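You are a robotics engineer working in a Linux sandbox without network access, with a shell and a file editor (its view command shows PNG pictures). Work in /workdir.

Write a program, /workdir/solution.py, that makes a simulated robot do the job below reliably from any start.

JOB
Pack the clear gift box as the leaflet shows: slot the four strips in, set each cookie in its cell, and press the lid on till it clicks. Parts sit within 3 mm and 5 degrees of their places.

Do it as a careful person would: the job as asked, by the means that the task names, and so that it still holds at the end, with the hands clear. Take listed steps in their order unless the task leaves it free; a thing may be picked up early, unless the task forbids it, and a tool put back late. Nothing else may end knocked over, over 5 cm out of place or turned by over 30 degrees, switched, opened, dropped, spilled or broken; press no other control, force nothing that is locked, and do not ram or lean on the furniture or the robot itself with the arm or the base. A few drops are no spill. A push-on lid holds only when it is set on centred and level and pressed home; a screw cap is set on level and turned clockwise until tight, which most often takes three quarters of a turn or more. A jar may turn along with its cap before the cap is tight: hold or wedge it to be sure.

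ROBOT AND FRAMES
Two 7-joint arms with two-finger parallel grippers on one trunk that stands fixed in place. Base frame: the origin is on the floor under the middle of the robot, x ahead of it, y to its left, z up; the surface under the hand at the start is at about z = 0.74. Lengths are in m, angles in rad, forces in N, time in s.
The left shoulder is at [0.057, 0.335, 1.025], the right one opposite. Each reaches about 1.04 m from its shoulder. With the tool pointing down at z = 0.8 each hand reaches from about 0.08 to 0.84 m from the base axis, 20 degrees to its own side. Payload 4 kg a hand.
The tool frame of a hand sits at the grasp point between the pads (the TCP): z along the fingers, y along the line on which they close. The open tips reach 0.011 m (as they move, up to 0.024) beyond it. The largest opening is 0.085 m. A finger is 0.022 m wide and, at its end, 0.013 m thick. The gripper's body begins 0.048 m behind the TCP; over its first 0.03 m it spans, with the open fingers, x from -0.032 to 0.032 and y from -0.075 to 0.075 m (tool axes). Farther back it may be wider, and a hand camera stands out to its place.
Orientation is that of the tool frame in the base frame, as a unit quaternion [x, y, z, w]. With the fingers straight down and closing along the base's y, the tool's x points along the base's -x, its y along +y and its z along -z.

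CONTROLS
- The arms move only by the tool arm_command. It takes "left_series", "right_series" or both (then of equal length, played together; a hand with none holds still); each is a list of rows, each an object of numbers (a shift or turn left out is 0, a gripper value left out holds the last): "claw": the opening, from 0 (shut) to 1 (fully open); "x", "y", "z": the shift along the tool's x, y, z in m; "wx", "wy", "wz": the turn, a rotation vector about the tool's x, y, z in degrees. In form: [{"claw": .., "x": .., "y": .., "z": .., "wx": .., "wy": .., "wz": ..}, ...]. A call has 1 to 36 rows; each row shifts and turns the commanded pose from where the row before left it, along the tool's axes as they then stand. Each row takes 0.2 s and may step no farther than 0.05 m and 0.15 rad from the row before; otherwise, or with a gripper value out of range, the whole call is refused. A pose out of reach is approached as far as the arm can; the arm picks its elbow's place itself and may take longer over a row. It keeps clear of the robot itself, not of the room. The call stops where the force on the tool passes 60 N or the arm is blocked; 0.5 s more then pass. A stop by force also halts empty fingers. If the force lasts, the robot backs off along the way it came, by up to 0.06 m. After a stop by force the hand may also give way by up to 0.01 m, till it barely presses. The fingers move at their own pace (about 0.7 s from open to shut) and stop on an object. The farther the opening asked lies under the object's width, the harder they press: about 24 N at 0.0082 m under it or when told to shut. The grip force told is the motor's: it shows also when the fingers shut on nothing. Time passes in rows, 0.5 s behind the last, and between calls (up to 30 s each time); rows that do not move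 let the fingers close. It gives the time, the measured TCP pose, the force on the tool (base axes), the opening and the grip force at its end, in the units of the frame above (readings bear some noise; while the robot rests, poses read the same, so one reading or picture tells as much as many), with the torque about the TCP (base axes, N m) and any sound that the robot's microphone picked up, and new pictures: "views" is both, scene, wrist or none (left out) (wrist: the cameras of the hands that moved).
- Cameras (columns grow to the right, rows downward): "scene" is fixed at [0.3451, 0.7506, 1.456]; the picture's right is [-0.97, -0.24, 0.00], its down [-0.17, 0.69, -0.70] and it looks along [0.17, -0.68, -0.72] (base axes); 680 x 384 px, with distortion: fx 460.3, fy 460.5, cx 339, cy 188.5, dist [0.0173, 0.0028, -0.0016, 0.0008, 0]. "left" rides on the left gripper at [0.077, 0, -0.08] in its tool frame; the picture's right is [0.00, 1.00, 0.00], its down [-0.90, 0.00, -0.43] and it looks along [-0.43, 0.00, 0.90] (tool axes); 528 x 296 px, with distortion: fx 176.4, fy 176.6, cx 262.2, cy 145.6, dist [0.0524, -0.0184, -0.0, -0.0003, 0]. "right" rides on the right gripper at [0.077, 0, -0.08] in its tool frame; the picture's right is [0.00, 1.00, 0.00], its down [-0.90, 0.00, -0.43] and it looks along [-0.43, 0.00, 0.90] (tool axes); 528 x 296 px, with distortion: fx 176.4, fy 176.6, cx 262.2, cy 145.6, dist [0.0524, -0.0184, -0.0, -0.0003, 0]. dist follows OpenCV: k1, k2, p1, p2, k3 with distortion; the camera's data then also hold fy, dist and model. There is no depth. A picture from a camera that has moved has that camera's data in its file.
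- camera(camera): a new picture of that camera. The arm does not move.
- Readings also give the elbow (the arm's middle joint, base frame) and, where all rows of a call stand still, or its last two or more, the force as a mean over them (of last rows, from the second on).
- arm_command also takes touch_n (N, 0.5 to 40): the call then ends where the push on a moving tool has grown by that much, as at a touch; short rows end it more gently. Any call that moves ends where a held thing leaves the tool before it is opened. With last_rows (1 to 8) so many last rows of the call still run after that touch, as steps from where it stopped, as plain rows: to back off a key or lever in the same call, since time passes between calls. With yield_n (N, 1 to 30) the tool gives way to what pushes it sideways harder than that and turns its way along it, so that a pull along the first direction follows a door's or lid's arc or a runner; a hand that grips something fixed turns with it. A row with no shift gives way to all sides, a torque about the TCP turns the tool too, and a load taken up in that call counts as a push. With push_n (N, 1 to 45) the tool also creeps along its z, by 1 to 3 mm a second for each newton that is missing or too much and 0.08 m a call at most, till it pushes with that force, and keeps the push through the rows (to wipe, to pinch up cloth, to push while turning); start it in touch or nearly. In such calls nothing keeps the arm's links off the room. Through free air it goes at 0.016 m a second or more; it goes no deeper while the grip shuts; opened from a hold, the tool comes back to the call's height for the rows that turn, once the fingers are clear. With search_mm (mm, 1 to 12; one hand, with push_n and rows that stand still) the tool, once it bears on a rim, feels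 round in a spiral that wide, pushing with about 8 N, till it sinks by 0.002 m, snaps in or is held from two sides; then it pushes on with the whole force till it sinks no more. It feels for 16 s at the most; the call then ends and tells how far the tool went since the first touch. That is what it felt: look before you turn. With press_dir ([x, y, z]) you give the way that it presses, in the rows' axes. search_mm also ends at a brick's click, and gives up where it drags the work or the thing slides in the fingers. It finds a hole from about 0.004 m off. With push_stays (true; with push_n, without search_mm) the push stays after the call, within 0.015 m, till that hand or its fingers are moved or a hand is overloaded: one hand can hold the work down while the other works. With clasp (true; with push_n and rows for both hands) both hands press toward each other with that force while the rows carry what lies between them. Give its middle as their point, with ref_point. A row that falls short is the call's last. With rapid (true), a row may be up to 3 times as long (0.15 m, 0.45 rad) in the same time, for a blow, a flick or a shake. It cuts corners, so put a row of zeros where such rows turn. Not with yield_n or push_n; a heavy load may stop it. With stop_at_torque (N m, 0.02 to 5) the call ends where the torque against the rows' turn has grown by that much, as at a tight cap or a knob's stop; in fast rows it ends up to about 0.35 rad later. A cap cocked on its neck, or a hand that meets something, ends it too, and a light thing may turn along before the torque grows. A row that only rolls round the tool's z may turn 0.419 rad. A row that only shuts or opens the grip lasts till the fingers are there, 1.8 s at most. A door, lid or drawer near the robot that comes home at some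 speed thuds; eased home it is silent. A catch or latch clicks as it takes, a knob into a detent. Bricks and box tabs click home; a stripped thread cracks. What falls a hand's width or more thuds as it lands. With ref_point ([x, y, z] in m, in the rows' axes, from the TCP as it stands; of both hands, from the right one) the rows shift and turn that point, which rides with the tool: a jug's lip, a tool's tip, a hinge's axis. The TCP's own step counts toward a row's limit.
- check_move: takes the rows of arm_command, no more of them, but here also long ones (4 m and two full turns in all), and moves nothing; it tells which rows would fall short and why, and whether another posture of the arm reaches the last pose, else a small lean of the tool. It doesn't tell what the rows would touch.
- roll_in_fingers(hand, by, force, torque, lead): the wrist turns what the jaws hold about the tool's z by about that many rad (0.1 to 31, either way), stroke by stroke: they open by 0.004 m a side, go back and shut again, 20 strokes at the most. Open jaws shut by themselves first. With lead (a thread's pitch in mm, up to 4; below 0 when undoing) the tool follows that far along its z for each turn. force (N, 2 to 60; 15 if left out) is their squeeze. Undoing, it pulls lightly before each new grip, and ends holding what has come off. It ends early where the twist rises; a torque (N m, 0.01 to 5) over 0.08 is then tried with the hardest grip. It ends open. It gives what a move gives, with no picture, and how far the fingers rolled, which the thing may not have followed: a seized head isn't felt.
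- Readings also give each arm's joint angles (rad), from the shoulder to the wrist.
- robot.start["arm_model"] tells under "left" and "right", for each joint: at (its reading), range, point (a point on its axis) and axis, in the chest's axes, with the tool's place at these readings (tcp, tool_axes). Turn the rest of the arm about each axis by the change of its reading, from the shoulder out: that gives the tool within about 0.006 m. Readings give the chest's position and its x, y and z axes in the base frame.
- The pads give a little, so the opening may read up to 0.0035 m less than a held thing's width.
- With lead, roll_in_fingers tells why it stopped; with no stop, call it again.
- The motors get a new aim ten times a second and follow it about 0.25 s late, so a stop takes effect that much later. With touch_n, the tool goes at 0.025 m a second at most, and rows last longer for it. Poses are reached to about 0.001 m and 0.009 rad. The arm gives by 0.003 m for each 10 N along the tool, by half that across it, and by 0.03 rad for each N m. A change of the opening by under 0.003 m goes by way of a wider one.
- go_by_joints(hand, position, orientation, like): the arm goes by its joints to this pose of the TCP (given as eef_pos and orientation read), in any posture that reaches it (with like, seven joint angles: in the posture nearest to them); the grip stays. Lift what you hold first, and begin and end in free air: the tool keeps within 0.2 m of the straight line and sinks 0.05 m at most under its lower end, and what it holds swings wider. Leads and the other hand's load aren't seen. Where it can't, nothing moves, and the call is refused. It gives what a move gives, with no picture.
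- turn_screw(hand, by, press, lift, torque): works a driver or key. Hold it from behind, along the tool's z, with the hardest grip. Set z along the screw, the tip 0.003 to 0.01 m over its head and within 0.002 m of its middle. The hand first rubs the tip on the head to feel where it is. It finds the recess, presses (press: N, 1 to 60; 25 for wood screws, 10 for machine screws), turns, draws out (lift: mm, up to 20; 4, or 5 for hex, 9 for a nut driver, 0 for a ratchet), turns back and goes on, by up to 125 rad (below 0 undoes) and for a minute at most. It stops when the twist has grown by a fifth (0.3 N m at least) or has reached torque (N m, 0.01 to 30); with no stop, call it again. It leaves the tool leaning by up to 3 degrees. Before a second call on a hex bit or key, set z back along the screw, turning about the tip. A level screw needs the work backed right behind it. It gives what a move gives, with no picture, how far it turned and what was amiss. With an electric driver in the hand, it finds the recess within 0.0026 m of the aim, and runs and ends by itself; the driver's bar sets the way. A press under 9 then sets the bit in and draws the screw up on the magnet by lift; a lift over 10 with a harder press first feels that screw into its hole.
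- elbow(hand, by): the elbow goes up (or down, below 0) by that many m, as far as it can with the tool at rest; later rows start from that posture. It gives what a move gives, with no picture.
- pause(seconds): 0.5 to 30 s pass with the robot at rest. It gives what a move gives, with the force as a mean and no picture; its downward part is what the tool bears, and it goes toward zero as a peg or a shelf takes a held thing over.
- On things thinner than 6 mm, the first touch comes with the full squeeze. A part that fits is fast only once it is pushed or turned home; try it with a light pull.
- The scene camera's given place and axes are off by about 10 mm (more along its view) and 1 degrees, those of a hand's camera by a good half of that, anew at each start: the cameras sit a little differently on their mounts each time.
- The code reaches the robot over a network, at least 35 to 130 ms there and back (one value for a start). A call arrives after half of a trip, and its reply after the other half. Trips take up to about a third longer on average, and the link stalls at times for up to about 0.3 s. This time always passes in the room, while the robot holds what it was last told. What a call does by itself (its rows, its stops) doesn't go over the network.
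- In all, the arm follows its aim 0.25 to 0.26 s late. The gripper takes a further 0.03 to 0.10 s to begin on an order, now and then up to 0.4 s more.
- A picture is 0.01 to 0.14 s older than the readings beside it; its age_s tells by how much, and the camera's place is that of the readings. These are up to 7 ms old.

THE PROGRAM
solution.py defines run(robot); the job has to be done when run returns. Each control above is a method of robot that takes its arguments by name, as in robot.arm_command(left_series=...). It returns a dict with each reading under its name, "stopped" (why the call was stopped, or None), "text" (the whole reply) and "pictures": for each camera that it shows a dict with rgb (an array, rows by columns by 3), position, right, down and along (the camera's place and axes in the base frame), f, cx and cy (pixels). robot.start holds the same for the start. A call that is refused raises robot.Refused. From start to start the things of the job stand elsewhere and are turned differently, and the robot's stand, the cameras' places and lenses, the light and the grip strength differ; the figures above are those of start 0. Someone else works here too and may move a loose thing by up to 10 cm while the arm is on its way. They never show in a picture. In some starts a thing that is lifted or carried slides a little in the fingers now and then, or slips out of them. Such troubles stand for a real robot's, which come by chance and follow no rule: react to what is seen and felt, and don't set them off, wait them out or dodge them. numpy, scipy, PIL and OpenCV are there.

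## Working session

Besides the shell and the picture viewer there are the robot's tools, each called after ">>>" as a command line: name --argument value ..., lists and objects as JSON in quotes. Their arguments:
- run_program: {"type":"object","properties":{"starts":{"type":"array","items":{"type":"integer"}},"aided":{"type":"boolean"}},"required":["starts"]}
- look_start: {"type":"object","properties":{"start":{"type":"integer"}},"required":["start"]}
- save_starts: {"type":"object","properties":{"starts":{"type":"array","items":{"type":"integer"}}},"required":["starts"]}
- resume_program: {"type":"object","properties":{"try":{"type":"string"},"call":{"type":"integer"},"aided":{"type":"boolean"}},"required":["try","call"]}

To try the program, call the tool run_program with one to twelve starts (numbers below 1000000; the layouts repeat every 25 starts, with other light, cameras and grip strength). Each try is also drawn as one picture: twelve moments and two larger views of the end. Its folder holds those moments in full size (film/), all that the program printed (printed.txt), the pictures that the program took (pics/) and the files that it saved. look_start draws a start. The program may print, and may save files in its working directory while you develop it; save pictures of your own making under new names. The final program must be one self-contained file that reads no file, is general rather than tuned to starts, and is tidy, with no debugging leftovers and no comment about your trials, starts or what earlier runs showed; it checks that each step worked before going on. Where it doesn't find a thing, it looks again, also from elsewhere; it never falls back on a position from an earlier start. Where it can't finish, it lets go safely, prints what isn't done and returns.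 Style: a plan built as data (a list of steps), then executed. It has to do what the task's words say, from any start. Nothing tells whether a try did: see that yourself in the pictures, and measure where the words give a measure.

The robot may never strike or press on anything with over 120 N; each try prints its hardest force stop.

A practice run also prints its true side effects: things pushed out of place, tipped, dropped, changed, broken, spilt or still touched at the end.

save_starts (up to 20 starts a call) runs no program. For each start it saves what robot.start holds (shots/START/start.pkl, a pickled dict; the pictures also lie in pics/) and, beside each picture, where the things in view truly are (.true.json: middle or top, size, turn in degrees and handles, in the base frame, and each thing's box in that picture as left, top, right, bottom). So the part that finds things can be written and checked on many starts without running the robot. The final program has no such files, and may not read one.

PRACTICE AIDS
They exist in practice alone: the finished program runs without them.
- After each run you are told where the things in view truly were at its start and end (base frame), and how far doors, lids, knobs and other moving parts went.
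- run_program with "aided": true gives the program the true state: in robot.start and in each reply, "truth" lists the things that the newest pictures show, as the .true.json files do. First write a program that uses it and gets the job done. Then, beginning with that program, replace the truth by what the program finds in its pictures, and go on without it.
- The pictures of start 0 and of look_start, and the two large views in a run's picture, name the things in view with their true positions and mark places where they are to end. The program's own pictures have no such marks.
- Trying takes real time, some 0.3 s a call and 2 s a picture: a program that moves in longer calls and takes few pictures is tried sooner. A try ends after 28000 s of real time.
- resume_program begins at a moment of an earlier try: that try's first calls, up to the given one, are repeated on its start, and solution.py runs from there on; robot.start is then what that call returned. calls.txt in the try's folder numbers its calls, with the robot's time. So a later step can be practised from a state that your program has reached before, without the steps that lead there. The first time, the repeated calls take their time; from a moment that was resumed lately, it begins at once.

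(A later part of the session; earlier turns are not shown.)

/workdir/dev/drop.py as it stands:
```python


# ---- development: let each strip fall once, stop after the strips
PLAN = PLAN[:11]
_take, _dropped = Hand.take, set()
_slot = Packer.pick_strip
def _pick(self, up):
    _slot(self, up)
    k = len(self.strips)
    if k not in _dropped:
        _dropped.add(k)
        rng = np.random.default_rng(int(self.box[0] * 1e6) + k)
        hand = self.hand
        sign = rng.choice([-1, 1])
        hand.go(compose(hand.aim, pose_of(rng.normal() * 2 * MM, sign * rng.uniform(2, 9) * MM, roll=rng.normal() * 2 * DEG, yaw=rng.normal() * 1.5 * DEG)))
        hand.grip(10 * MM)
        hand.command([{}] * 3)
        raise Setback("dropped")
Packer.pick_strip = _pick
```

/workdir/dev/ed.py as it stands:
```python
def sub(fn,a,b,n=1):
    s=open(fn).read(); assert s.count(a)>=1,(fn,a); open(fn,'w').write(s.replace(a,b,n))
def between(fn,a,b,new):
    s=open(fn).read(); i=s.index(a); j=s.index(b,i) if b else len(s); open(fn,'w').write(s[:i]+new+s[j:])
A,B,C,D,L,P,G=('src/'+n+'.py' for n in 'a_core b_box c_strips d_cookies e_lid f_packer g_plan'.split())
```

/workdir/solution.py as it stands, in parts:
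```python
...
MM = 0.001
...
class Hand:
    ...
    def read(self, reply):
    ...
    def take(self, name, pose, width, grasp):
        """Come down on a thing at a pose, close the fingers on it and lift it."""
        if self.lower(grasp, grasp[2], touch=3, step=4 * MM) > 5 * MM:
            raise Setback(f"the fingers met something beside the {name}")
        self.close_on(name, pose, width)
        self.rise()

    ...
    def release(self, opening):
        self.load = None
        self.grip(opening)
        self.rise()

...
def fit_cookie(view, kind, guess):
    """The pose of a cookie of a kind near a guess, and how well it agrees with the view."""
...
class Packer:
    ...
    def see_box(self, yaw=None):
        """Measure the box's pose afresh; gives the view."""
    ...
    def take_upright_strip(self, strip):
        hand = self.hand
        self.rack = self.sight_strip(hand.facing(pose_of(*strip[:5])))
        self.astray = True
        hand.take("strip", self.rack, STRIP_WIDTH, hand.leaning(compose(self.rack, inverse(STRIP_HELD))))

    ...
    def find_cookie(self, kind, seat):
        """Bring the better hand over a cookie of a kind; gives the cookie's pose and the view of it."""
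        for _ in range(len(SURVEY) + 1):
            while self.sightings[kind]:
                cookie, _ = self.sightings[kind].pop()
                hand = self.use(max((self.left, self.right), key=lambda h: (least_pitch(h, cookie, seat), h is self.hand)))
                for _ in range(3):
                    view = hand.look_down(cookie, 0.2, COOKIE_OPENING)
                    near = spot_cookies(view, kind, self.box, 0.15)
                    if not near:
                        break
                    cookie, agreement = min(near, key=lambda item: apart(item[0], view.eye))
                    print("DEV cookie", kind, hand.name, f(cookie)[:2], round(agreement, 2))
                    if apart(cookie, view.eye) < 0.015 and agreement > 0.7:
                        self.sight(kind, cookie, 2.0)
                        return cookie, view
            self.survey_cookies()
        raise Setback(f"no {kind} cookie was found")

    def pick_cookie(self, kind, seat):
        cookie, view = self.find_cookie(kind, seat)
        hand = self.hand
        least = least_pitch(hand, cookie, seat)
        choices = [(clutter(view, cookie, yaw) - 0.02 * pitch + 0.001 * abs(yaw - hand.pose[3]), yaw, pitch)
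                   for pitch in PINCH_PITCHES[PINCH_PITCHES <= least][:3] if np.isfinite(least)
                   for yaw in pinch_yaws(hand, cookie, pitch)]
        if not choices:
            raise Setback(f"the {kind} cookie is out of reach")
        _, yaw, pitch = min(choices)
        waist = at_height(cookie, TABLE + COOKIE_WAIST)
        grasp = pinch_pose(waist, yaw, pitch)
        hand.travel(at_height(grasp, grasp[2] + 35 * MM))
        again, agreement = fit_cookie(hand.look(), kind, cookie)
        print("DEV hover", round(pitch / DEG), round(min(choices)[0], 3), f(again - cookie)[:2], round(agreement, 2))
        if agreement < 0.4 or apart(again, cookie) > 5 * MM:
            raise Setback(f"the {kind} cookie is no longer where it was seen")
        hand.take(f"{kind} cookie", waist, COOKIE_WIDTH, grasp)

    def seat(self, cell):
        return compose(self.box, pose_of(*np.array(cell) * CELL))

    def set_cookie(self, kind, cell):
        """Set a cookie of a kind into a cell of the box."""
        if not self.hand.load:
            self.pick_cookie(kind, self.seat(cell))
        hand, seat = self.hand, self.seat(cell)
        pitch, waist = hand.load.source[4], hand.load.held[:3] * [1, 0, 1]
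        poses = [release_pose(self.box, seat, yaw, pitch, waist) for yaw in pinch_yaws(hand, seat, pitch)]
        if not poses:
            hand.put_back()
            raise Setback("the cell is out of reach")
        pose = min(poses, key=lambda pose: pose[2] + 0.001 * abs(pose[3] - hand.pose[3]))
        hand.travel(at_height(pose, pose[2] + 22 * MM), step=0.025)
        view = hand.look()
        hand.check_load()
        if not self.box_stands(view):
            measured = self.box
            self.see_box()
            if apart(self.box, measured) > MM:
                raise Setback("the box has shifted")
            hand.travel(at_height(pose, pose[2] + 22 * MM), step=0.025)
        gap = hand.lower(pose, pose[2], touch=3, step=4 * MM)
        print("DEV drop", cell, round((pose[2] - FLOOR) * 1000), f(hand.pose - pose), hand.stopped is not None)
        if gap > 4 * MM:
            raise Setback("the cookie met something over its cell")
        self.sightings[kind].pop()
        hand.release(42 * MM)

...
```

```bash
cd /workdir/dev; cat > e3.py <<'E'
from ed import *
sub(P,'''        """Set a cookie of a kind into a cell of the box."""
        if not self.hand.load:
''','''        """Set a cookie of a kind into a cell of the box, unless one has slipped into it already."""
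        if not self.hand.load:
            if self.astray and fit_cookie(self.see_box(), kind, self.seat(cell))[1] > 0.5:
                return
''')
sub(P,'''        hand.take(f"{kind} cookie", waist''','''        self.astray = True
        hand.take(f"{kind} cookie", waist''')
sub(P,'''        self.sightings[kind].pop()
        hand.release(42 * MM)''','''        self.sightings[kind].pop()
        self.astray = False
        hand.release(42 * MM)''')
E
python e3.py; cat src/*.py wrap.py drop.py > ../solution.py; python -c "import ast;ast.parse(open('../solution.py').read())"
```

```text
(no output)
```

>>> run_program --starts '[1028,1030,1031,1039,1048,1049]' --aided true

```text
start 1028: the program ran to its end; ended at 602 s after 234 calls; force stops 0; side effects: none; picture: runs/035_start1028/film.png
truly, at the start (base frame, m): 
truly, at the end (base frame, m): 
234 The box is packed and shut.

start 1030: the program ran to its end; ended at 900 s after 319 calls; force stops 0; side effects: none; picture: runs/035_start1030/film.png
truly, at the start (base frame, m): 
truly, at the end (base frame, m): 
319 The box is packed and shut.

start 1031: the program ran to its end; ended at 641 s after 250 calls; force stops 0; side effects: none; picture: runs/035_start1031/film.png
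truly, at the start (base frame, m): 
truly, at the end (base frame, m): 
250 The box is packed and shut.

start 1039: the program ran to its end; ended at 566 s after 221 calls; force stops 0; side effects: none; picture: runs/035_start1039/film.png
truly, at the start (base frame, m): 
truly, at the end (base frame, m): clear gift box middle [0.47, 0.028, 0.758], turned -93.0 degrees; red divider strip middle [0.444, 0.029, 0.756], turned -93.0 degrees; red divider strip middle [0.497, 0.026, 0.756], turned -93.0 degrees; red divider strip middle [0.472, 0.054, 0.756], turned -3.0 degrees; red divider strip middle [0.469, 0.001, 0.756], turned -3.0 degrees; white sugar cookie middle [0.696, -0.138, 0.757], turned -141.0 degrees; yellow pineapple cookie middle [0.436, -0.284, 0.753], turned -32.0 degrees; yellow pineapple cookie middle [0.663, -0.043, 0.753], turned -156.0 degrees; yellow pineapple cookie middle [0.768, -0.128, 0.753], turned 135.0 degrees; yellow pineapple cookie middle [0.427, -0.127, 0.757], turned -44.0 degrees; brown cocoa cookie middle [0.604, -0.137, 0.757], turned 89.0 degrees; brown cocoa cookie middle [0.588, -0.267, 0.753], turned -12.0 degrees; brown cocoa cookie middle [0.595, -0.032, 0.753], turned -166.0 degrees; brown cocoa cookie middle [0.718, -0.3, 0.753], turned 135.0 degrees; clear square lid middle [0.506, 0.299, 0.76], turned 69.0 degrees; cocoa dough round middle [0.438, 0.514, 0.758], turned -90.0 degrees
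221 The box is packed and shut.

start 1048: the program ran to its end; ended at 881 s after 307 calls; force stops 0; side effects: none; picture: runs/035_start1048/film.png
truly, at the start (base frame, m): 
truly, at the end (base frame, m): clear gift box middle [0.403, 0.121, 0.758], turned -85.0 degrees; red divider strip middle [0.377, 0.119, 0.756], turned -85.0 degrees; red divider strip middle [0.429, 0.123, 0.756], turned 95.0 degrees; red divider strip middle [0.401, 0.148, 0.756], turned 5.0 degrees; red divider strip middle [0.405, 0.095, 0.756], turned -175.0 degrees; yellow pineapple cookie middle [0.546, -0.184, 0.753], turned 130.0 degrees; yellow pineapple cookie middle [0.317, -0.053, 0.753], turned -20.0 degrees; yellow pineapple cookie middle [0.489, -0.029, 0.757], turned -145.0 degrees; yellow pineapple cookie middle [0.429, -0.094, 0.757], turned 147.0 degrees; brown cocoa cookie middle [0.55, -0.097, 0.757], turned -49.0 degrees; brown cocoa cookie middle [0.607, -0.204, 0.753], turned -105.0 degrees; brown cocoa cookie middle [0.576, 0.083, 0.753], turned -27.0 degrees; clear square lid middle [0.404, 0.365, 0.76], turned -177.0 degrees; green dotted ring middle [0.397, -0.453, 0.765], turned -90.0 degrees; yellow fluted disc middle [0.397, -0.367, 0.761], turned -90.0 degrees; white guide ring middle [0.483, -0.453, 0.761], turned -90.0 degrees
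307 The box is packed and shut.

start 1049: the program ran to its end; ended at 651 s after 251 calls; force stops 0; side effects: none; picture: runs/035_start1049/film.png
truly, at the start (base frame, m): 
truly, at the end (base frame, m): 
251 The box is packed and shut.
```

```bash
cd /workdir/dev; rm -rf src_v8; cp -r src src_v8; cat src/*.py wrap.py > ../solution.py; df -h /workdir | tail -1; du -sh ../runs
```

```text
/dev/vda        252G  4.6G   77G   6% /
3.1G	../runs
```

>>> run_program --starts '[2000,2001,2002,2004,2007,2008,2009,2010,2011,2012,2013,2015]' --aided true

```text
start 2000: the program ran to its end; ended at 676 s after 299 calls; force stops 0; side effects: none; picture: runs/036_start2000/film.png
truly, at the start (base frame, m): clear gift box middle [0.453, 0.119, 0.758], turned -87.0 degrees; red divider strip middle [0.632, 0.225, 0.76], turned -72.0 degrees; red divider strip middle [0.664, 0.235, 0.76], turned -72.0 degrees; red divider strip middle [0.695, 0.245, 0.76], turned -72.0 degrees; red divider strip middle [0.727, 0.255, 0.76], turned -72.0 degrees; white sugar cookie middle [0.371, -0.147, 0.753], turned -7.0 degrees; yellow pineapple cookie middle [0.556, -0.184, 0.753], turned 94.0 degrees; yellow pineapple cookie middle [0.568, -0.008, 0.757], turned -157.0 degrees; yellow pineapple cookie middle [0.686, 0.074, 0.753], turned -41.0 degrees; yellow pineapple cookie middle [0.622, 0.092, 0.753], turned 75.0 degrees; brown cocoa cookie middle [0.447, -0.039, 0.757], turned 90.0 degrees; brown cocoa cookie middle [0.435, -0.188, 0.753], turned -86.0 degrees; brown cocoa cookie middle [0.692, -0.021, 0.757], turned 144.0 degrees; brown cocoa cookie middle [0.78, -0.119, 0.753], turned -171.0 degrees; clear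 square lid middle [0.495, 0.342, 0.76], turned 2.0 degrees; long cookie tray middle [0.558, -0.057, 0.744], turned -90.0 degrees
truly, at the end (base frame, m): clear gift box middle [0.453, 0.12, 0.758], turned -86.0 degrees; red divider strip middle [0.427, 0.118, 0.756], turned -86.0 degrees; red divider strip middle [0.479, 0.121, 0.756], turned -86.0 degrees; red divider strip middle [0.451, 0.146, 0.756], turned 4.0 degrees; red divider strip middle [0.454, 0.093, 0.756], turned 4.0 degrees; white sugar cookie middle [0.452, 0.121, 0.757], turned -4.0 degrees; yellow pineapple cookie middle [0.45, 0.173, 0.757], turned 48.0 degrees; yellow pineapple cookie middle [0.505, 0.123, 0.757], turned -155.0 degrees; yellow pineapple cookie middle [0.456, 0.068, 0.757], turned -137.0 degrees; yellow pineapple cookie middle [0.399, 0.116, 0.757], turned 73.0 degrees; brown cocoa cookie middle [0.509, 0.069, 0.757], turned 89.0 degrees; brown cocoa cookie middle [0.402, 0.063, 0.757], turned -88.0 degrees; brown cocoa cookie middle [0.502, 0.176, 0.757], turned 137.0 degrees; brown cocoa cookie middle [0.396, 0.168, 0.757], turned -171.0 degrees; clear square lid middle [0.453, 0.12, 0.787], turned 4.0 degrees; green dotted ring middle [0.447, -0.453, 0.765], turned -90.0 degrees
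173 ll (-1, 0): the yellow cookie is no longer where it was seen
299 The box is packed and shut.

start 2001: the program ran to its end; ended at 654 s after 284 calls; force stops 0; side effects: none; picture: runs/036_start2001/film.png
truly, at the start (base frame, m): clear gift box middle [0.358, -0.011, 0.758], turned -90.0 degrees; red divider strip middle [0.521, 0.102, 0.76], turned -76.0 degrees; red divider strip middle [0.553, 0.11, 0.76], turned -76.0 degrees; red divider strip middle [0.585, 0.118, 0.76], turned -76.0 degrees; red divider strip middle [0.617, 0.127, 0.76], turned -76.0 degrees; white sugar cookie middle [0.499, -0.011, 0.753], turned 19.0 degrees; yellow pineapple cookie middle [0.565, -0.187, 0.757], turned -25.0 degrees; yellow pineapple cookie middle [0.381, -0.21, 0.757], turned 165.0 degrees; yellow pineapple cookie middle [0.329, -0.327, 0.753], turned -138.0 degrees; yellow pineapple cookie middle [0.452, -0.181, 0.757], turned -130.0 degrees; brown cocoa cookie middle [0.264, -0.259, 0.753], turned 110.0 degrees; brown cocoa cookie middle [0.725, -0.28, 0.753], turned -175.0 degrees; brown cocoa cookie middle [0.512, -0.331, 0.753], turned 151.0 degrees; brown cocoa cookie middle [0.636, -0.327, 0.753], turned -167.0 degrees; clear square lid middle [0.361, 0.188, 0.76], turned -96.0 degrees; wooden strip rack middle [0.569, 0.114, 0.749], turned -76.0 degrees
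truly, at the end (base frame, m): clear gift box middle [0.357, -0.01, 0.758], turned -90.0 degrees; red divider strip middle [0.33, -0.01, 0.756], turned -90.0 degrees; red divider strip middle [0.383, -0.01, 0.756], turned -90.0 degrees; red divider strip middle [0.356, 0.017, 0.756], turned 0.0 degrees; red divider strip middle [0.356, -0.036, 0.756], turned 0.0 degrees; white sugar cookie middle [0.355, -0.01, 0.757], turned 21.0 degrees; yellow pineapple cookie middle [0.357, -0.062, 0.757], turned 100.0 degrees; yellow pineapple cookie middle [0.356, 0.043, 0.757], turned 105.0 degrees; yellow pineapple cookie middle [0.303, -0.01, 0.757], turned -163.0 degrees; yellow pineapple cookie middle [0.41, -0.01, 0.757], turned -77.0 degrees; brown cocoa cookie middle [0.41, 0.043, 0.757], turned 111.0 degrees; brown cocoa cookie middle [0.303, 0.044, 0.757], turned -175.0 degrees; brown cocoa cookie middle [0.303, -0.062, 0.757], turned 157.0 degrees; brown cocoa cookie middle [0.409, -0.062, 0.757], turned -162.0 degrees; clear square lid middle [0.357, -0.01, 0.787], turned -90.0 degrees; yellow fluted disc middle [0.347, -0.431, 0.761], turned -90.0 degrees
284 The box is packed and shut.

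start 2002: the program ran to its end; ended at 752 s after 275 calls; force stops 0; side effects: none; picture: runs/036_start2002/film.png
truly, at the start (base frame, m): clear gift box middle [0.426, 0.082, 0.758], turned -98.0 degrees; red divider strip middle [0.557, 0.163, 0.76], turned -98.0 degrees; red divider strip middle [0.59, 0.158, 0.76], turned -98.0 degrees; red divider strip middle [0.623, 0.154, 0.76], turned -98.0 degrees; red divider strip middle [0.655, 0.15, 0.76], turned -98.0 degrees; white sugar cookie middle [0.494, -0.134, 0.757], turned -116.0 degrees; yellow pineapple cookie middle [0.553, 0.038, 0.753], turned -177.0 degrees; yellow pineapple cookie middle [0.372, -0.233, 0.753], turned 81.0 degrees; yellow pineapple cookie middle [0.768, -0.18, 0.753], turned -115.0 degrees; yellow pineapple cookie middle [0.549, -0.234, 0.753], turned -146.0 degrees; brown cocoa cookie middle [0.368, -0.091, 0.757], turned 46.0 degrees; brown cocoa cookie middle [0.415, -0.153, 0.757], turned 81.0 degrees; brown cocoa cookie middle [0.635, -0.249, 0.753], turned -65.0 degrees; brown cocoa cookie middle [0.651, 0.015, 0.753], turned -39.0 degrees; clear square lid middle [0.419, 0.302, 0.76], turned 5.0 degrees; wooden strip rack middle [0.606, 0.156, 0.749], turned -98.0 degrees
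truly, at the end (base frame, m): clear gift box middle [0.426, 0.082, 0.758], turned -98.0 degrees; red divider strip middle [0.529, 0.145, 0.741], turned -98.0 degrees; red divider strip middle [0.589, 0.158, 0.76], turned -98.0 degrees; red divider strip middle [0.622, 0.154, 0.76], turned -98.0 degrees; red divider strip middle [0.655, 0.149, 0.76], turned -98.0 degrees; white sugar cookie middle [0.494, -0.134, 0.757], turned -116.0 degrees; yellow pineapple cookie middle [0.553, 0.038, 0.753], turned -177.0 degrees; yellow pineapple cookie middle [0.768, -0.18, 0.753], turned -115.0 degrees; yellow pineapple cookie middle [0.549, -0.234, 0.753], turned -146.0 degrees; brown cocoa cookie middle [0.368, -0.091, 0.757], turned 46.0 degrees; brown cocoa cookie middle [0.415, -0.153, 0.757], turned 81.0 degrees; brown cocoa cookie middle [0.635, -0.249, 0.753], turned -65.0 degrees; clear square lid middle [0.419, 0.302, 0.76], turned 5.0 degrees; green dotted ring middle [0.397, -0.503, 0.765], turned -90.0 degrees; yellow fluted disc middle [0.397, -0.417, 0.761], turned -90.0 degrees; cocoa dough round middle [0.388, 0.564, 0.758], turned -90.0 degrees
49 ng left the tool; the commanded pose is now the measured one
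109 he near strip, notches up: the fallen strip cannot be got at
164 he near strip, notches up: the fallen strip cannot be got at
219 he near strip, notches up: the fallen strip cannot be got at
274 he near strip, notches up: the fallen strip cannot be got at
275 cookie in cell (-1, -1); check all cookies; press the lid on

start 2004: the program ran to its end; ended at 598 s after 273 calls; force stops 0; side effects: none; picture: runs/036_start2004/film.png
truly, at the start (base frame, m): clear gift box middle [0.373, 0.056, 0.758], turned -113.0 degrees; red divider strip middle [0.528, 0.182, 0.76], turned -108.0 degrees; red divider strip middle [0.56, 0.172, 0.76], turned -108.0 degrees; red divider strip middle [0.591, 0.162, 0.76], turned -108.0 degrees; red divider strip middle [0.623, 0.152, 0.76], turned -108.0 degrees; white sugar cookie middle [0.262, -0.09, 0.753], turned -108.0 degrees; yellow pineapple cookie middle [0.548, -0.202, 0.757], turned 31.0 degrees; yellow pineapple cookie middle [0.462, -0.18, 0.757], turned 98.0 degrees; yellow pineapple cookie middle [0.725, -0.189, 0.753], turned 96.0 degrees; yellow pineapple cookie middle [0.577, 0.019, 0.753], turned 135.0 degrees; brown cocoa cookie middle [0.395, -0.122, 0.757], turned 66.0 degrees; brown cocoa cookie middle [0.346, -0.273, 0.753], turned 109.0 degrees; brown cocoa cookie middle [0.65, -0.012, 0.753], turned 125.0 degrees; brown cocoa cookie middle [0.437, -0.272, 0.753], turned -68.0 degrees; clear square lid middle [0.38, 0.274, 0.76], turned 175.0 degrees; wooden strip rack middle [0.575, 0.167, 0.749], turned -108.0 degrees
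truly, at the end (base frame, m): clear gift box middle [0.374, 0.056, 0.758], turned -113.0 degrees; red divider strip middle [0.349, 0.067, 0.756], turned -114.0 degrees; red divider strip middle [0.398, 0.046, 0.756], turned -114.0 degrees; red divider strip middle [0.384, 0.08, 0.756], turned -23.0 degrees; red divider strip middle [0.363, 0.032, 0.756], turned -23.0 degrees; white sugar cookie middle [0.374, 0.056, 0.757], turned -111.0 degrees; yellow pineapple cookie middle [0.325, 0.078, 0.757], turned 75.0 degrees; yellow pineapple cookie middle [0.423, 0.035, 0.757], turned 127.0 degrees; yellow pineapple cookie middle [0.352, 0.008, 0.757], turned 23.0 degrees; yellow pineapple cookie middle [0.394, 0.106, 0.757], turned 139.0 degrees; brown cocoa cookie middle [0.346, 0.125, 0.757], turned 70.0 degrees; brown cocoa cookie middle [0.402, -0.014, 0.757], turned 110.0 degrees; brown cocoa cookie middle [0.303, 0.028, 0.757], turned 120.0 degrees; brown cocoa cookie middle [0.445, 0.085, 0.757], turned -65.0 degrees; clear square lid middle [0.374, 0.056, 0.787], turned 157.0 degrees; yellow fluted disc middle [0.347, -0.467, 0.761], turned -90.0 degrees
273 The box is packed and shut.

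start 2007: the program ran to its end; ended at 667 s after 294 calls; force stops 0; side effects: none; picture: runs/036_start2007/film.png
truly, at the start (base frame, m): clear gift box middle [0.482, 0.073, 0.758], turned -4.0 degrees; red divider strip middle [0.616, 0.188, 0.76], turned -92.0 degrees; red divider strip middle [0.649, 0.187, 0.76], turned -92.0 degrees; red divider strip middle [0.682, 0.185, 0.76], turned -92.0 degrees; red divider strip middle [0.715, 0.184, 0.76], turned -92.0 degrees; white sugar cookie middle [0.66, -0.305, 0.753], turned -69.0 degrees; yellow pineapple cookie middle [0.395, -0.256, 0.753], turned 90.0 degrees; yellow pineapple cookie middle [0.61, -0.023, 0.753], turned 151.0 degrees; yellow pineapple cookie middle [0.416, -0.111, 0.757], turned 172.0 degrees; yellow pineapple cookie middle [0.707, -0.044, 0.753], turned -79.0 degrees; brown cocoa cookie middle [0.531, -0.296, 0.753], turned 105.0 degrees; brown cocoa cookie middle [0.464, -0.303, 0.753], turned -178.0 degrees; brown cocoa cookie middle [0.498, -0.127, 0.757], turned 121.0 degrees; brown cocoa cookie middle [0.762, -0.023, 0.753], turned 98.0 degrees; clear square lid middle [0.495, 0.29, 0.76], turned -90.0 degrees; long cookie tray middle [0.558, -0.157, 0.744], turned -90.0 degrees
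truly, at the end (base frame, m): clear gift box middle [0.481, 0.074, 0.758], turned -3.0 degrees; red divider strip middle [0.454, 0.076, 0.756], turned -93.0 degrees; red divider strip middle [0.507, 0.073, 0.756], turned -93.0 degrees; red divider strip middle [0.482, 0.101, 0.756], turned -3.0 degrees; red divider strip middle [0.479, 0.048, 0.756], turned -3.0 degrees; white sugar cookie middle [0.482, 0.074, 0.757], turned -66.0 degrees; yellow pineapple cookie middle [0.534, 0.07, 0.757], turned 68.0 degrees; yellow pineapple cookie middle [0.484, 0.126, 0.757], turned -165.0 degrees; yellow pineapple cookie middle [0.427, 0.076, 0.757], turned 170.0 degrees; yellow pineapple cookie middle [0.478, 0.022, 0.757], turned -60.0 degrees; brown cocoa cookie middle [0.431, 0.131, 0.757], turned 112.0 degrees; brown cocoa cookie middle [0.425, 0.024, 0.757], turned -166.0 degrees; brown cocoa cookie middle [0.531, 0.018, 0.757], turned 131.0 degrees; brown cocoa cookie middle [0.536, 0.125, 0.757], turned 98.0 degrees; clear square lid middle [0.481, 0.074, 0.787], turned -93.0 degrees; yellow fluted disc middle [0.447, -0.467, 0.761], turned -90.0 degrees
294 The box is packed and shut.

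start 2008: the program ran to its end; ended at 615 s after 271 calls; force stops 0; side effects: none; picture: runs/036_start2008/film.png
truly, at the start (base frame, m): clear gift box middle [0.372, 0.076, 0.758], turned -98.0 degrees; red divider strip middle [0.55, 0.126, 0.76], turned -86.0 degrees; red divider strip middle [0.583, 0.129, 0.76], turned -86.0 degrees; red divider strip middle [0.616, 0.131, 0.76], turned -86.0 degrees; red divider strip middle [0.649, 0.133, 0.76], turned -86.0 degrees; white sugar cookie middle [0.522, -0.122, 0.757], turned -113.0 degrees; yellow pineapple cookie middle [0.439, -0.279, 0.753], turned 162.0 degrees; yellow pineapple cookie middle [0.35, -0.199, 0.757], turned -153.0 degrees; yellow pineapple cookie middle [0.607, -0.292, 0.753], turned -99.0 degrees; yellow pineapple cookie middle [0.677, -0.163, 0.753], turned 137.0 degrees; brown cocoa cookie middle [0.271, -0.208, 0.753], turned 107.0 degrees; brown cocoa cookie middle [0.524, -0.289, 0.753], turned 119.0 degrees; brown cocoa cookie middle [0.317, -0.276, 0.753], turned -6.0 degrees; brown cocoa cookie middle [0.519, -0.018, 0.753], turned 80.0 degrees; clear square lid middle [0.416, 0.31, 0.76], turned 10.0 degrees; white guide ring middle [0.519, -0.381, 0.761], turned -90.0 degrees
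truly, at the end (base frame, m): clear gift box middle [0.373, 0.076, 0.758], turned -98.0 degrees; red divider strip middle [0.347, 0.08, 0.756], turned -98.0 degrees; red divider strip middle [0.4, 0.072, 0.756], turned -98.0 degrees; red divider strip middle [0.377, 0.103, 0.756], turned -8.0 degrees; red divider strip middle [0.37, 0.05, 0.756], turned -8.0 degrees; white sugar cookie middle [0.373, 0.076, 0.757], turned -107.0 degrees; yellow pineapple cookie middle [0.381, 0.129, 0.757], turned 76.0 degrees; yellow pineapple cookie middle [0.426, 0.069, 0.757], turned -85.0 degrees; yellow pineapple cookie middle [0.32, 0.084, 0.757], turned -159.0 degrees; yellow pineapple cookie middle [0.365, 0.023, 0.757], turned -166.0 degrees; brown cocoa cookie middle [0.419, 0.017, 0.757], turned 100.0 degrees; brown cocoa cookie middle [0.327, 0.137, 0.757], turned 121.0 degrees; brown cocoa cookie middle [0.433, 0.121, 0.757], turned -4.0 degrees; brown cocoa cookie middle [0.314, 0.03, 0.757], turned 81.0 degrees; clear square lid middle [0.373, 0.076, 0.787], turned -8.0 degrees; yellow fluted disc middle [0.347, -0.467, 0.761], turned -90.0 degrees
271 The box is packed and shut.

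start 2009: the program ran to its end; ended at 792 s after 351 calls; force stops 0; side effects: none; picture: runs/036_start2009/film.png
truly, at the start (base frame, m): clear gift box middle [0.5, 0.151, 0.758], turned -98.0 degrees; red divider strip middle [0.661, 0.252, 0.76], turned -79.0 degrees; red divider strip middle [0.694, 0.258, 0.76], turned -79.0 degrees; red divider strip middle [0.726, 0.264, 0.76], turned -79.0 degrees; red divider strip middle [0.758, 0.27, 0.76], turned -79.0 degrees; white sugar cookie middle [0.629, -0.086, 0.757], turned 8.0 degrees; yellow pineapple cookie middle [0.58, -0.172, 0.753], turned -129.0 degrees; yellow pineapple cookie middle [0.684, -0.162, 0.753], turned -53.0 degrees; yellow pineapple cookie middle [0.62, -0.028, 0.757], turned -55.0 degrees; yellow pineapple cookie middle [0.768, -0.216, 0.753], turned -51.0 degrees; brown cocoa cookie middle [0.648, 0.098, 0.753], turned 8.0 degrees; brown cocoa cookie middle [0.456, -0.189, 0.753], turned 71.0 degrees; brown cocoa cookie middle [0.512, -0.066, 0.757], turned 174.0 degrees; brown cocoa cookie middle [0.747, 0.069, 0.753], turned -72.0 degrees; clear square lid middle [0.545, 0.442, 0.76], turned -91.0 degrees; yellow fluted disc middle [0.497, -0.281, 0.761], turned -90.0 degrees
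truly, at the end (base frame, m): clear gift box middle [0.501, 0.15, 0.758], turned -99.0 degrees; red divider strip middle [0.475, 0.154, 0.756], turned -99.0 degrees; red divider strip middle [0.528, 0.146, 0.756], turned 82.0 degrees; red divider strip middle [0.505, 0.177, 0.756], turned -9.0 degrees; red divider strip middle [0.497, 0.124, 0.756], turned -9.0 degrees; white sugar cookie middle [0.501, 0.15, 0.757], turned 13.0 degrees; yellow pineapple cookie middle [0.493, 0.098, 0.757], turned -14.0 degrees; yellow pineapple cookie middle [0.51, 0.203, 0.757], turned 54.0 degrees; yellow pineapple cookie middle [0.554, 0.143, 0.757], turned -119.0 degrees; yellow pineapple cookie middle [0.45, 0.158, 0.757], turned -101.0 degrees; brown cocoa cookie middle [0.44, 0.106, 0.757], turned 15.0 degrees; brown cocoa cookie middle [0.547, 0.09, 0.757], turned 65.0 degrees; brown cocoa cookie middle [0.561, 0.196, 0.757], turned 180.0 degrees; brown cocoa cookie middle [0.456, 0.211, 0.757], turned -81.0 degrees; clear square lid middle [0.501, 0.15, 0.787], turned -99.0 degrees; green dotted ring middle [0.497, -0.453, 0.765], turned -90.0 degrees
71 ng left the tool; the commanded pose is now the measured one
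143 ng left the tool; the commanded pose is now the measured one
351 The box is packed and shut.

start 2010: the program ran to its end; ended at 1280 s after 536 calls; force stops 0; side effects: none; picture: runs/036_start2010/film.png
truly, at the start (base frame, m): clear gift box middle [0.469, 0.145, 0.758], turned 169.0 degrees; red divider strip middle [0.647, 0.21, 0.76], turned -82.0 degrees; red divider strip middle [0.679, 0.215, 0.76], turned -82.0 degrees; red divider strip middle [0.712, 0.22, 0.76], turned -82.0 degrees; red divider strip middle [0.745, 0.224, 0.76], turned -82.0 degrees; white sugar cookie middle [0.631, 0.063, 0.753], turned 63.0 degrees; yellow pineapple cookie middle [0.371, -0.046, 0.753], turned -52.0 degrees; yellow pineapple cookie middle [0.475, -0.071, 0.757], turned 96.0 degrees; yellow pineapple cookie middle [0.433, -0.184, 0.753], turned 121.0 degrees; yellow pineapple cookie middle [0.681, -0.028, 0.757], turned 26.0 degrees; brown cocoa cookie middle [0.748, -0.173, 0.753], turned 120.0 degrees; brown cocoa cookie middle [0.526, -0.169, 0.753], turned 112.0 degrees; brown cocoa cookie middle [0.554, -0.061, 0.757], turned -141.0 degrees; brown cocoa cookie middle [0.676, -0.189, 0.753], turned 29.0 degrees; clear square lid middle [0.464, 0.364, 0.76], turned 81.0 degrees; long cookie tray middle [0.558, -0.057, 0.744], turned -90.0 degrees
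truly, at the end (base frame, m): clear gift box middle [0.49, 0.123, 0.758], turned 175.0 degrees; red divider strip middle [0.464, 0.126, 0.756], turned -96.0 degrees; red divider strip middle [0.517, 0.121, 0.756], turned -96.0 degrees; red divider strip middle [0.493, 0.149, 0.756], turned -5.0 degrees; red divider strip middle [0.488, 0.097, 0.756], turned -5.0 degrees; white sugar cookie middle [0.49, 0.125, 0.757], turned 64.0 degrees; yellow pineapple cookie middle [0.543, 0.116, 0.757], turned -52.0 degrees; yellow pineapple cookie middle [0.495, 0.176, 0.757], turned 28.0 degrees; yellow pineapple cookie middle [0.438, 0.127, 0.757], turned 143.0 degrees; yellow pineapple cookie middle [0.486, 0.071, 0.757], turned 8.0 degrees; brown cocoa cookie middle [0.442, 0.18, 0.757], turned 120.0 degrees; brown cocoa cookie middle [0.538, 0.065, 0.757], turned 113.0 degrees; brown cocoa cookie middle [0.548, 0.17, 0.757], turned -136.0 degrees; brown cocoa cookie middle [0.433, 0.075, 0.757], turned 19.0 degrees; clear square lid middle [0.49, 0.123, 0.787], turned 85.0 degrees; green dotted ring middle [0.447, -0.453, 0.765], turned -90.0 degrees
53 ng left the tool; the commanded pose is now the measured one
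188  strip, notches down: the strip does not go into its grooves
247  strip, notches down: the strip does not go into its grooves
330  strip, notches down: the strip does not go into its grooves
536 The box is packed and shut.

start 2011: the program ran to its end; ended at 845 s after 368 calls; force stops 0; side effects: none; picture: runs/036_start2011/film.png
truly, at the start (base frame, m): clear gift box middle [0.502, 0.184, 0.758], turned -6.0 degrees; red divider strip middle [0.684, 0.332, 0.76], turned -98.0 degrees; red divider strip middle [0.716, 0.327, 0.76], turned -98.0 degrees; red divider strip middle [0.749, 0.322, 0.76], turned -98.0 degrees; red divider strip middle [0.782, 0.318, 0.76], turned -98.0 degrees; white sugar cookie middle [0.573, -0.13, 0.753], turned 160.0 degrees; yellow pineapple cookie middle [0.593, 0.029, 0.757], turned 145.0 degrees; yellow pineapple cookie middle [0.753, 0.023, 0.757], turned 77.0 degrees; yellow pineapple cookie middle [0.824, -0.102, 0.753], turned -50.0 degrees; yellow pineapple cookie middle [0.663, 0.042, 0.757], turned 27.0 degrees; brown cocoa cookie middle [0.66, -0.159, 0.753], turned -93.0 degrees; brown cocoa cookie middle [0.757, -0.151, 0.753], turned 155.0 degrees; brown cocoa cookie middle [0.732, 0.154, 0.753], turned 142.0 degrees; brown cocoa cookie middle [0.792, 0.091, 0.753], turned -90.0 degrees; clear square lid middle [0.526, 0.402, 0.76], turned -77.0 degrees; yellow fluted disc middle [0.497, -0.231, 0.761], turned -90.0 degrees
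truly, at the end (base frame, m): clear gift box middle [0.501, 0.19, 0.758], turned -1.0 degrees; red divider strip middle [0.475, 0.19, 0.756], turned -91.0 degrees; red divider strip middle [0.528, 0.189, 0.756], turned -91.0 degrees; red divider strip middle [0.501, 0.216, 0.756], turned 179.0 degrees; red divider strip middle [0.501, 0.163, 0.756], turned 179.0 degrees; white sugar cookie middle [0.502, 0.189, 0.757], turned 164.0 degrees; yellow pineapple cookie middle [0.555, 0.189, 0.757], turned 76.0 degrees; yellow pineapple cookie middle [0.503, 0.244, 0.757], turned 71.0 degrees; yellow pineapple cookie middle [0.5, 0.136, 0.757], turned -8.0 degrees; yellow pineapple cookie middle [0.449, 0.191, 0.757], turned 34.0 degrees; brown cocoa cookie middle [0.554, 0.241, 0.757], turned -112.0 degrees; brown cocoa cookie middle [0.449, 0.243, 0.757], turned 159.0 degrees; brown cocoa cookie middle [0.446, 0.137, 0.757], turned 133.0 degrees; brown cocoa cookie middle [0.553, 0.136, 0.757], turned -92.0 degrees; clear square lid middle [0.501, 0.19, 0.787], turned -91.0 degrees; green dotted ring middle [0.497, -0.403, 0.765], turned -90.0 degrees
129  strip, notches down: the strip does not go into its grooves
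368 The box is packed and shut.

start 2012: the program ran to its end; ended at 943 s after 415 calls; force stops 0; side effects: none; picture: runs/036_start2012/film.png
truly, at the start (base frame, m): clear gift box middle [0.364, 0.137, 0.758], turned -91.0 degrees; red divider strip middle [0.503, 0.21, 0.76], turned -93.0 degrees; red divider strip middle [0.536, 0.208, 0.76], turned -93.0 degrees; red divider strip middle [0.569, 0.206, 0.76], turned -93.0 degrees; red divider strip middle [0.602, 0.205, 0.76], turned -93.0 degrees; white sugar cookie middle [0.578, 0.035, 0.753], turned 36.0 degrees; yellow pineapple cookie middle [0.277, -0.083, 0.753], turned -114.0 degrees; yellow pineapple cookie middle [0.463, -0.152, 0.753], turned -174.0 degrees; yellow pineapple cookie middle [0.364, -0.079, 0.757], turned -62.0 degrees; yellow pineapple cookie middle [0.501, 0.062, 0.753], turned -55.0 degrees; brown cocoa cookie middle [0.527, -0.195, 0.753], turned 105.0 degrees; brown cocoa cookie middle [0.519, -0.03, 0.757], turned -95.0 degrees; brown cocoa cookie middle [0.328, -0.017, 0.757], turned 121.0 degrees; brown cocoa cookie middle [0.56, 0.093, 0.753], turned 90.0 degrees; clear square lid middle [0.37, 0.409, 0.76], turned 167.0 degrees; long cookie tray middle [0.458, -0.057, 0.744], turned -90.0 degrees
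truly, at the end (base frame, m): clear gift box middle [0.365, 0.136, 0.758], turned -95.0 degrees; red divider strip middle [0.339, 0.138, 0.756], turned -95.0 degrees; red divider strip middle [0.392, 0.133, 0.756], turned -95.0 degrees; red divider strip middle [0.367, 0.162, 0.756], turned 175.0 degrees; red divider strip middle [0.363, 0.109, 0.756], turned -5.0 degrees; white sugar cookie middle [0.366, 0.135, 0.757], turned 40.0 degrees; yellow pineapple cookie middle [0.312, 0.14, 0.757], turned -113.0 degrees; yellow pineapple cookie middle [0.418, 0.13, 0.757], turned -103.0 degrees; yellow pineapple cookie middle [0.37, 0.188, 0.757], turned -82.0 degrees; yellow pineapple cookie middle [0.36, 0.082, 0.757], turned -157.0 degrees; brown cocoa cookie middle [0.308, 0.087, 0.757], turned 104.0 degrees; brown cocoa cookie middle [0.317, 0.194, 0.757], turned -93.0 degrees; brown cocoa cookie middle [0.423, 0.183, 0.757], turned 120.0 degrees; brown cocoa cookie middle [0.414, 0.077, 0.757], turned 84.0 degrees; clear square lid middle [0.365, 0.136, 0.787], turned 175.0 degrees; green dotted ring middle [0.347, -0.453, 0.765], turned -90.0 degrees
108 ar strip, notches up: the strip does not go into its grooves
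219  strip, notches down: the strip does not go into its grooves
415 The box is packed and shut.

start 2013: the program ran to its end; ended at 969 s after 408 calls; force stops 0; side effects: none; picture: runs/036_start2013/film.png
truly, at the start (base frame, m): clear gift box middle [0.533, 0.197, 0.758], turned -97.0 degrees; red divider strip middle [0.685, 0.312, 0.76], turned -61.0 degrees; red divider strip middle [0.714, 0.328, 0.76], turned -61.0 degrees; red divider strip middle [0.743, 0.344, 0.76], turned -61.0 degrees; red divider strip middle [0.772, 0.36, 0.76], turned -61.0 degrees; white sugar cookie middle [0.68, 0.172, 0.753], turned 41.0 degrees; yellow pineapple cookie middle [0.532, 0.041, 0.757], turned 162.0 degrees; yellow pineapple cookie middle [0.641, -0.155, 0.753], turned 5.0 degrees; yellow pineapple cookie middle [0.522, -0.137, 0.753], turned -165.0 degrees; yellow pineapple cookie middle [0.694, -0.139, 0.753], turned 96.0 degrees; brown cocoa cookie middle [0.453, -0.114, 0.753], turned -118.0 degrees; brown cocoa cookie middle [0.832, -0.093, 0.753], turned 104.0 degrees; brown cocoa cookie middle [0.637, 0.005, 0.757], turned -32.0 degrees; brown cocoa cookie middle [0.742, 0.105, 0.753], turned 3.0 degrees; clear square lid middle [0.512, 0.498, 0.76], turned -83.0 degrees; blue grooved ring middle [0.583, -0.231, 0.765], turned -90.0 degrees
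truly, at the end (base frame, m): clear gift box middle [0.539, 0.196, 0.758], turned -103.0 degrees; red divider strip middle [0.514, 0.202, 0.756], turned -103.0 degrees; red divider strip middle [0.565, 0.189, 0.756], turned -103.0 degrees; red divider strip middle [0.545, 0.221, 0.756], turned -14.0 degrees; red divider strip middle [0.534, 0.17, 0.756], turned -13.0 degrees; white sugar cookie middle [0.539, 0.195, 0.757], turned 41.0 degrees; yellow pineapple cookie middle [0.527, 0.143, 0.757], turned -129.0 degrees; yellow pineapple cookie middle [0.551, 0.248, 0.757], turned 138.0 degrees; yellow pineapple cookie middle [0.488, 0.208, 0.757], turned -133.0 degrees; yellow pineapple cookie middle [0.591, 0.182, 0.757], turned 88.0 degrees; brown cocoa cookie middle [0.58, 0.132, 0.757], turned -121.0 degrees; brown cocoa cookie middle [0.476, 0.155, 0.757], turned 101.0 degrees; brown cocoa cookie middle [0.5, 0.259, 0.757], turned -26.0 degrees; brown cocoa cookie middle [0.603, 0.236, 0.757], turned 9.0 degrees; clear square lid middle [0.539, 0.196, 0.787], turned -103.0 degrees; green dotted ring middle [0.497, -0.403, 0.765], turned -90.0 degrees
122 ar strip, notches up: the strip does not go into its grooves
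284 ll (-1, 0): the yellow cookie is no longer where it was seen
408 The box is packed and shut.

start 2015: the program ran to its end; ended at 655 s after 290 calls; force stops 0; side effects: none; picture: runs/036_start2015/film.png
truly, at the start (base frame, m): clear gift box middle [0.466, 0.102, 0.758], turned -102.0 degrees; red divider strip middle [0.627, 0.154, 0.76], turned -96.0 degrees; red divider strip middle [0.66, 0.15, 0.76], turned -96.0 degrees; red divider strip middle [0.692, 0.147, 0.76], turned -96.0 degrees; red divider strip middle [0.725, 0.144, 0.76], turned -96.0 degrees; white sugar cookie middle [0.542, -0.24, 0.753], turned 144.0 degrees; yellow pineapple cookie middle [0.377, -0.109, 0.753], turned 114.0 degrees; yellow pineapple cookie middle [0.534, -0.132, 0.757], turned -76.0 degrees; yellow pineapple cookie middle [0.471, -0.106, 0.757], turned 40.0 degrees; yellow pineapple cookie middle [0.787, -0.221, 0.753], turned 96.0 degrees; brown cocoa cookie middle [0.44, -0.232, 0.753], turned -53.0 degrees; brown cocoa cookie middle [0.79, -0.087, 0.753], turned 113.0 degrees; brown cocoa cookie middle [0.605, -0.25, 0.753], turned 94.0 degrees; brown cocoa cookie middle [0.664, 0.025, 0.753], turned 145.0 degrees; clear square lid middle [0.5, 0.369, 0.76], turned 145.0 degrees; blue grooved ring middle [0.533, -0.331, 0.765], turned -90.0 degrees
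truly, at the end (base frame, m): clear gift box middle [0.465, 0.102, 0.758], turned -102.0 degrees; red divider strip middle [0.44, 0.107, 0.756], turned -102.0 degrees; red divider strip middle [0.492, 0.096, 0.756], turned -102.0 degrees; red divider strip middle [0.471, 0.128, 0.756], turned -12.0 degrees; red divider strip middle [0.46, 0.076, 0.756], turned -12.0 degrees; white sugar cookie middle [0.464, 0.101, 0.757], turned 145.0 degrees; yellow pineapple cookie middle [0.476, 0.152, 0.757], turned 41.0 degrees; yellow pineapple cookie middle [0.414, 0.114, 0.757], turned -48.0 degrees; yellow pineapple cookie middle [0.517, 0.091, 0.757], turned 75.0 degrees; yellow pineapple cookie middle [0.454, 0.049, 0.757], turned 94.0 degrees; brown cocoa cookie middle [0.425, 0.166, 0.757], turned -56.0 degrees; brown cocoa cookie middle [0.505, 0.037, 0.757], turned 114.0 degrees; brown cocoa cookie middle [0.528, 0.142, 0.757], turned 94.0 degrees; brown cocoa cookie middle [0.403, 0.061, 0.757], turned 140.0 degrees; clear square lid middle [0.465, 0.102, 0.787], turned 168.0 degrees; green dotted ring middle [0.447, -0.503, 0.765], turned -90.0 degrees
290 The box is packed and shut.
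```

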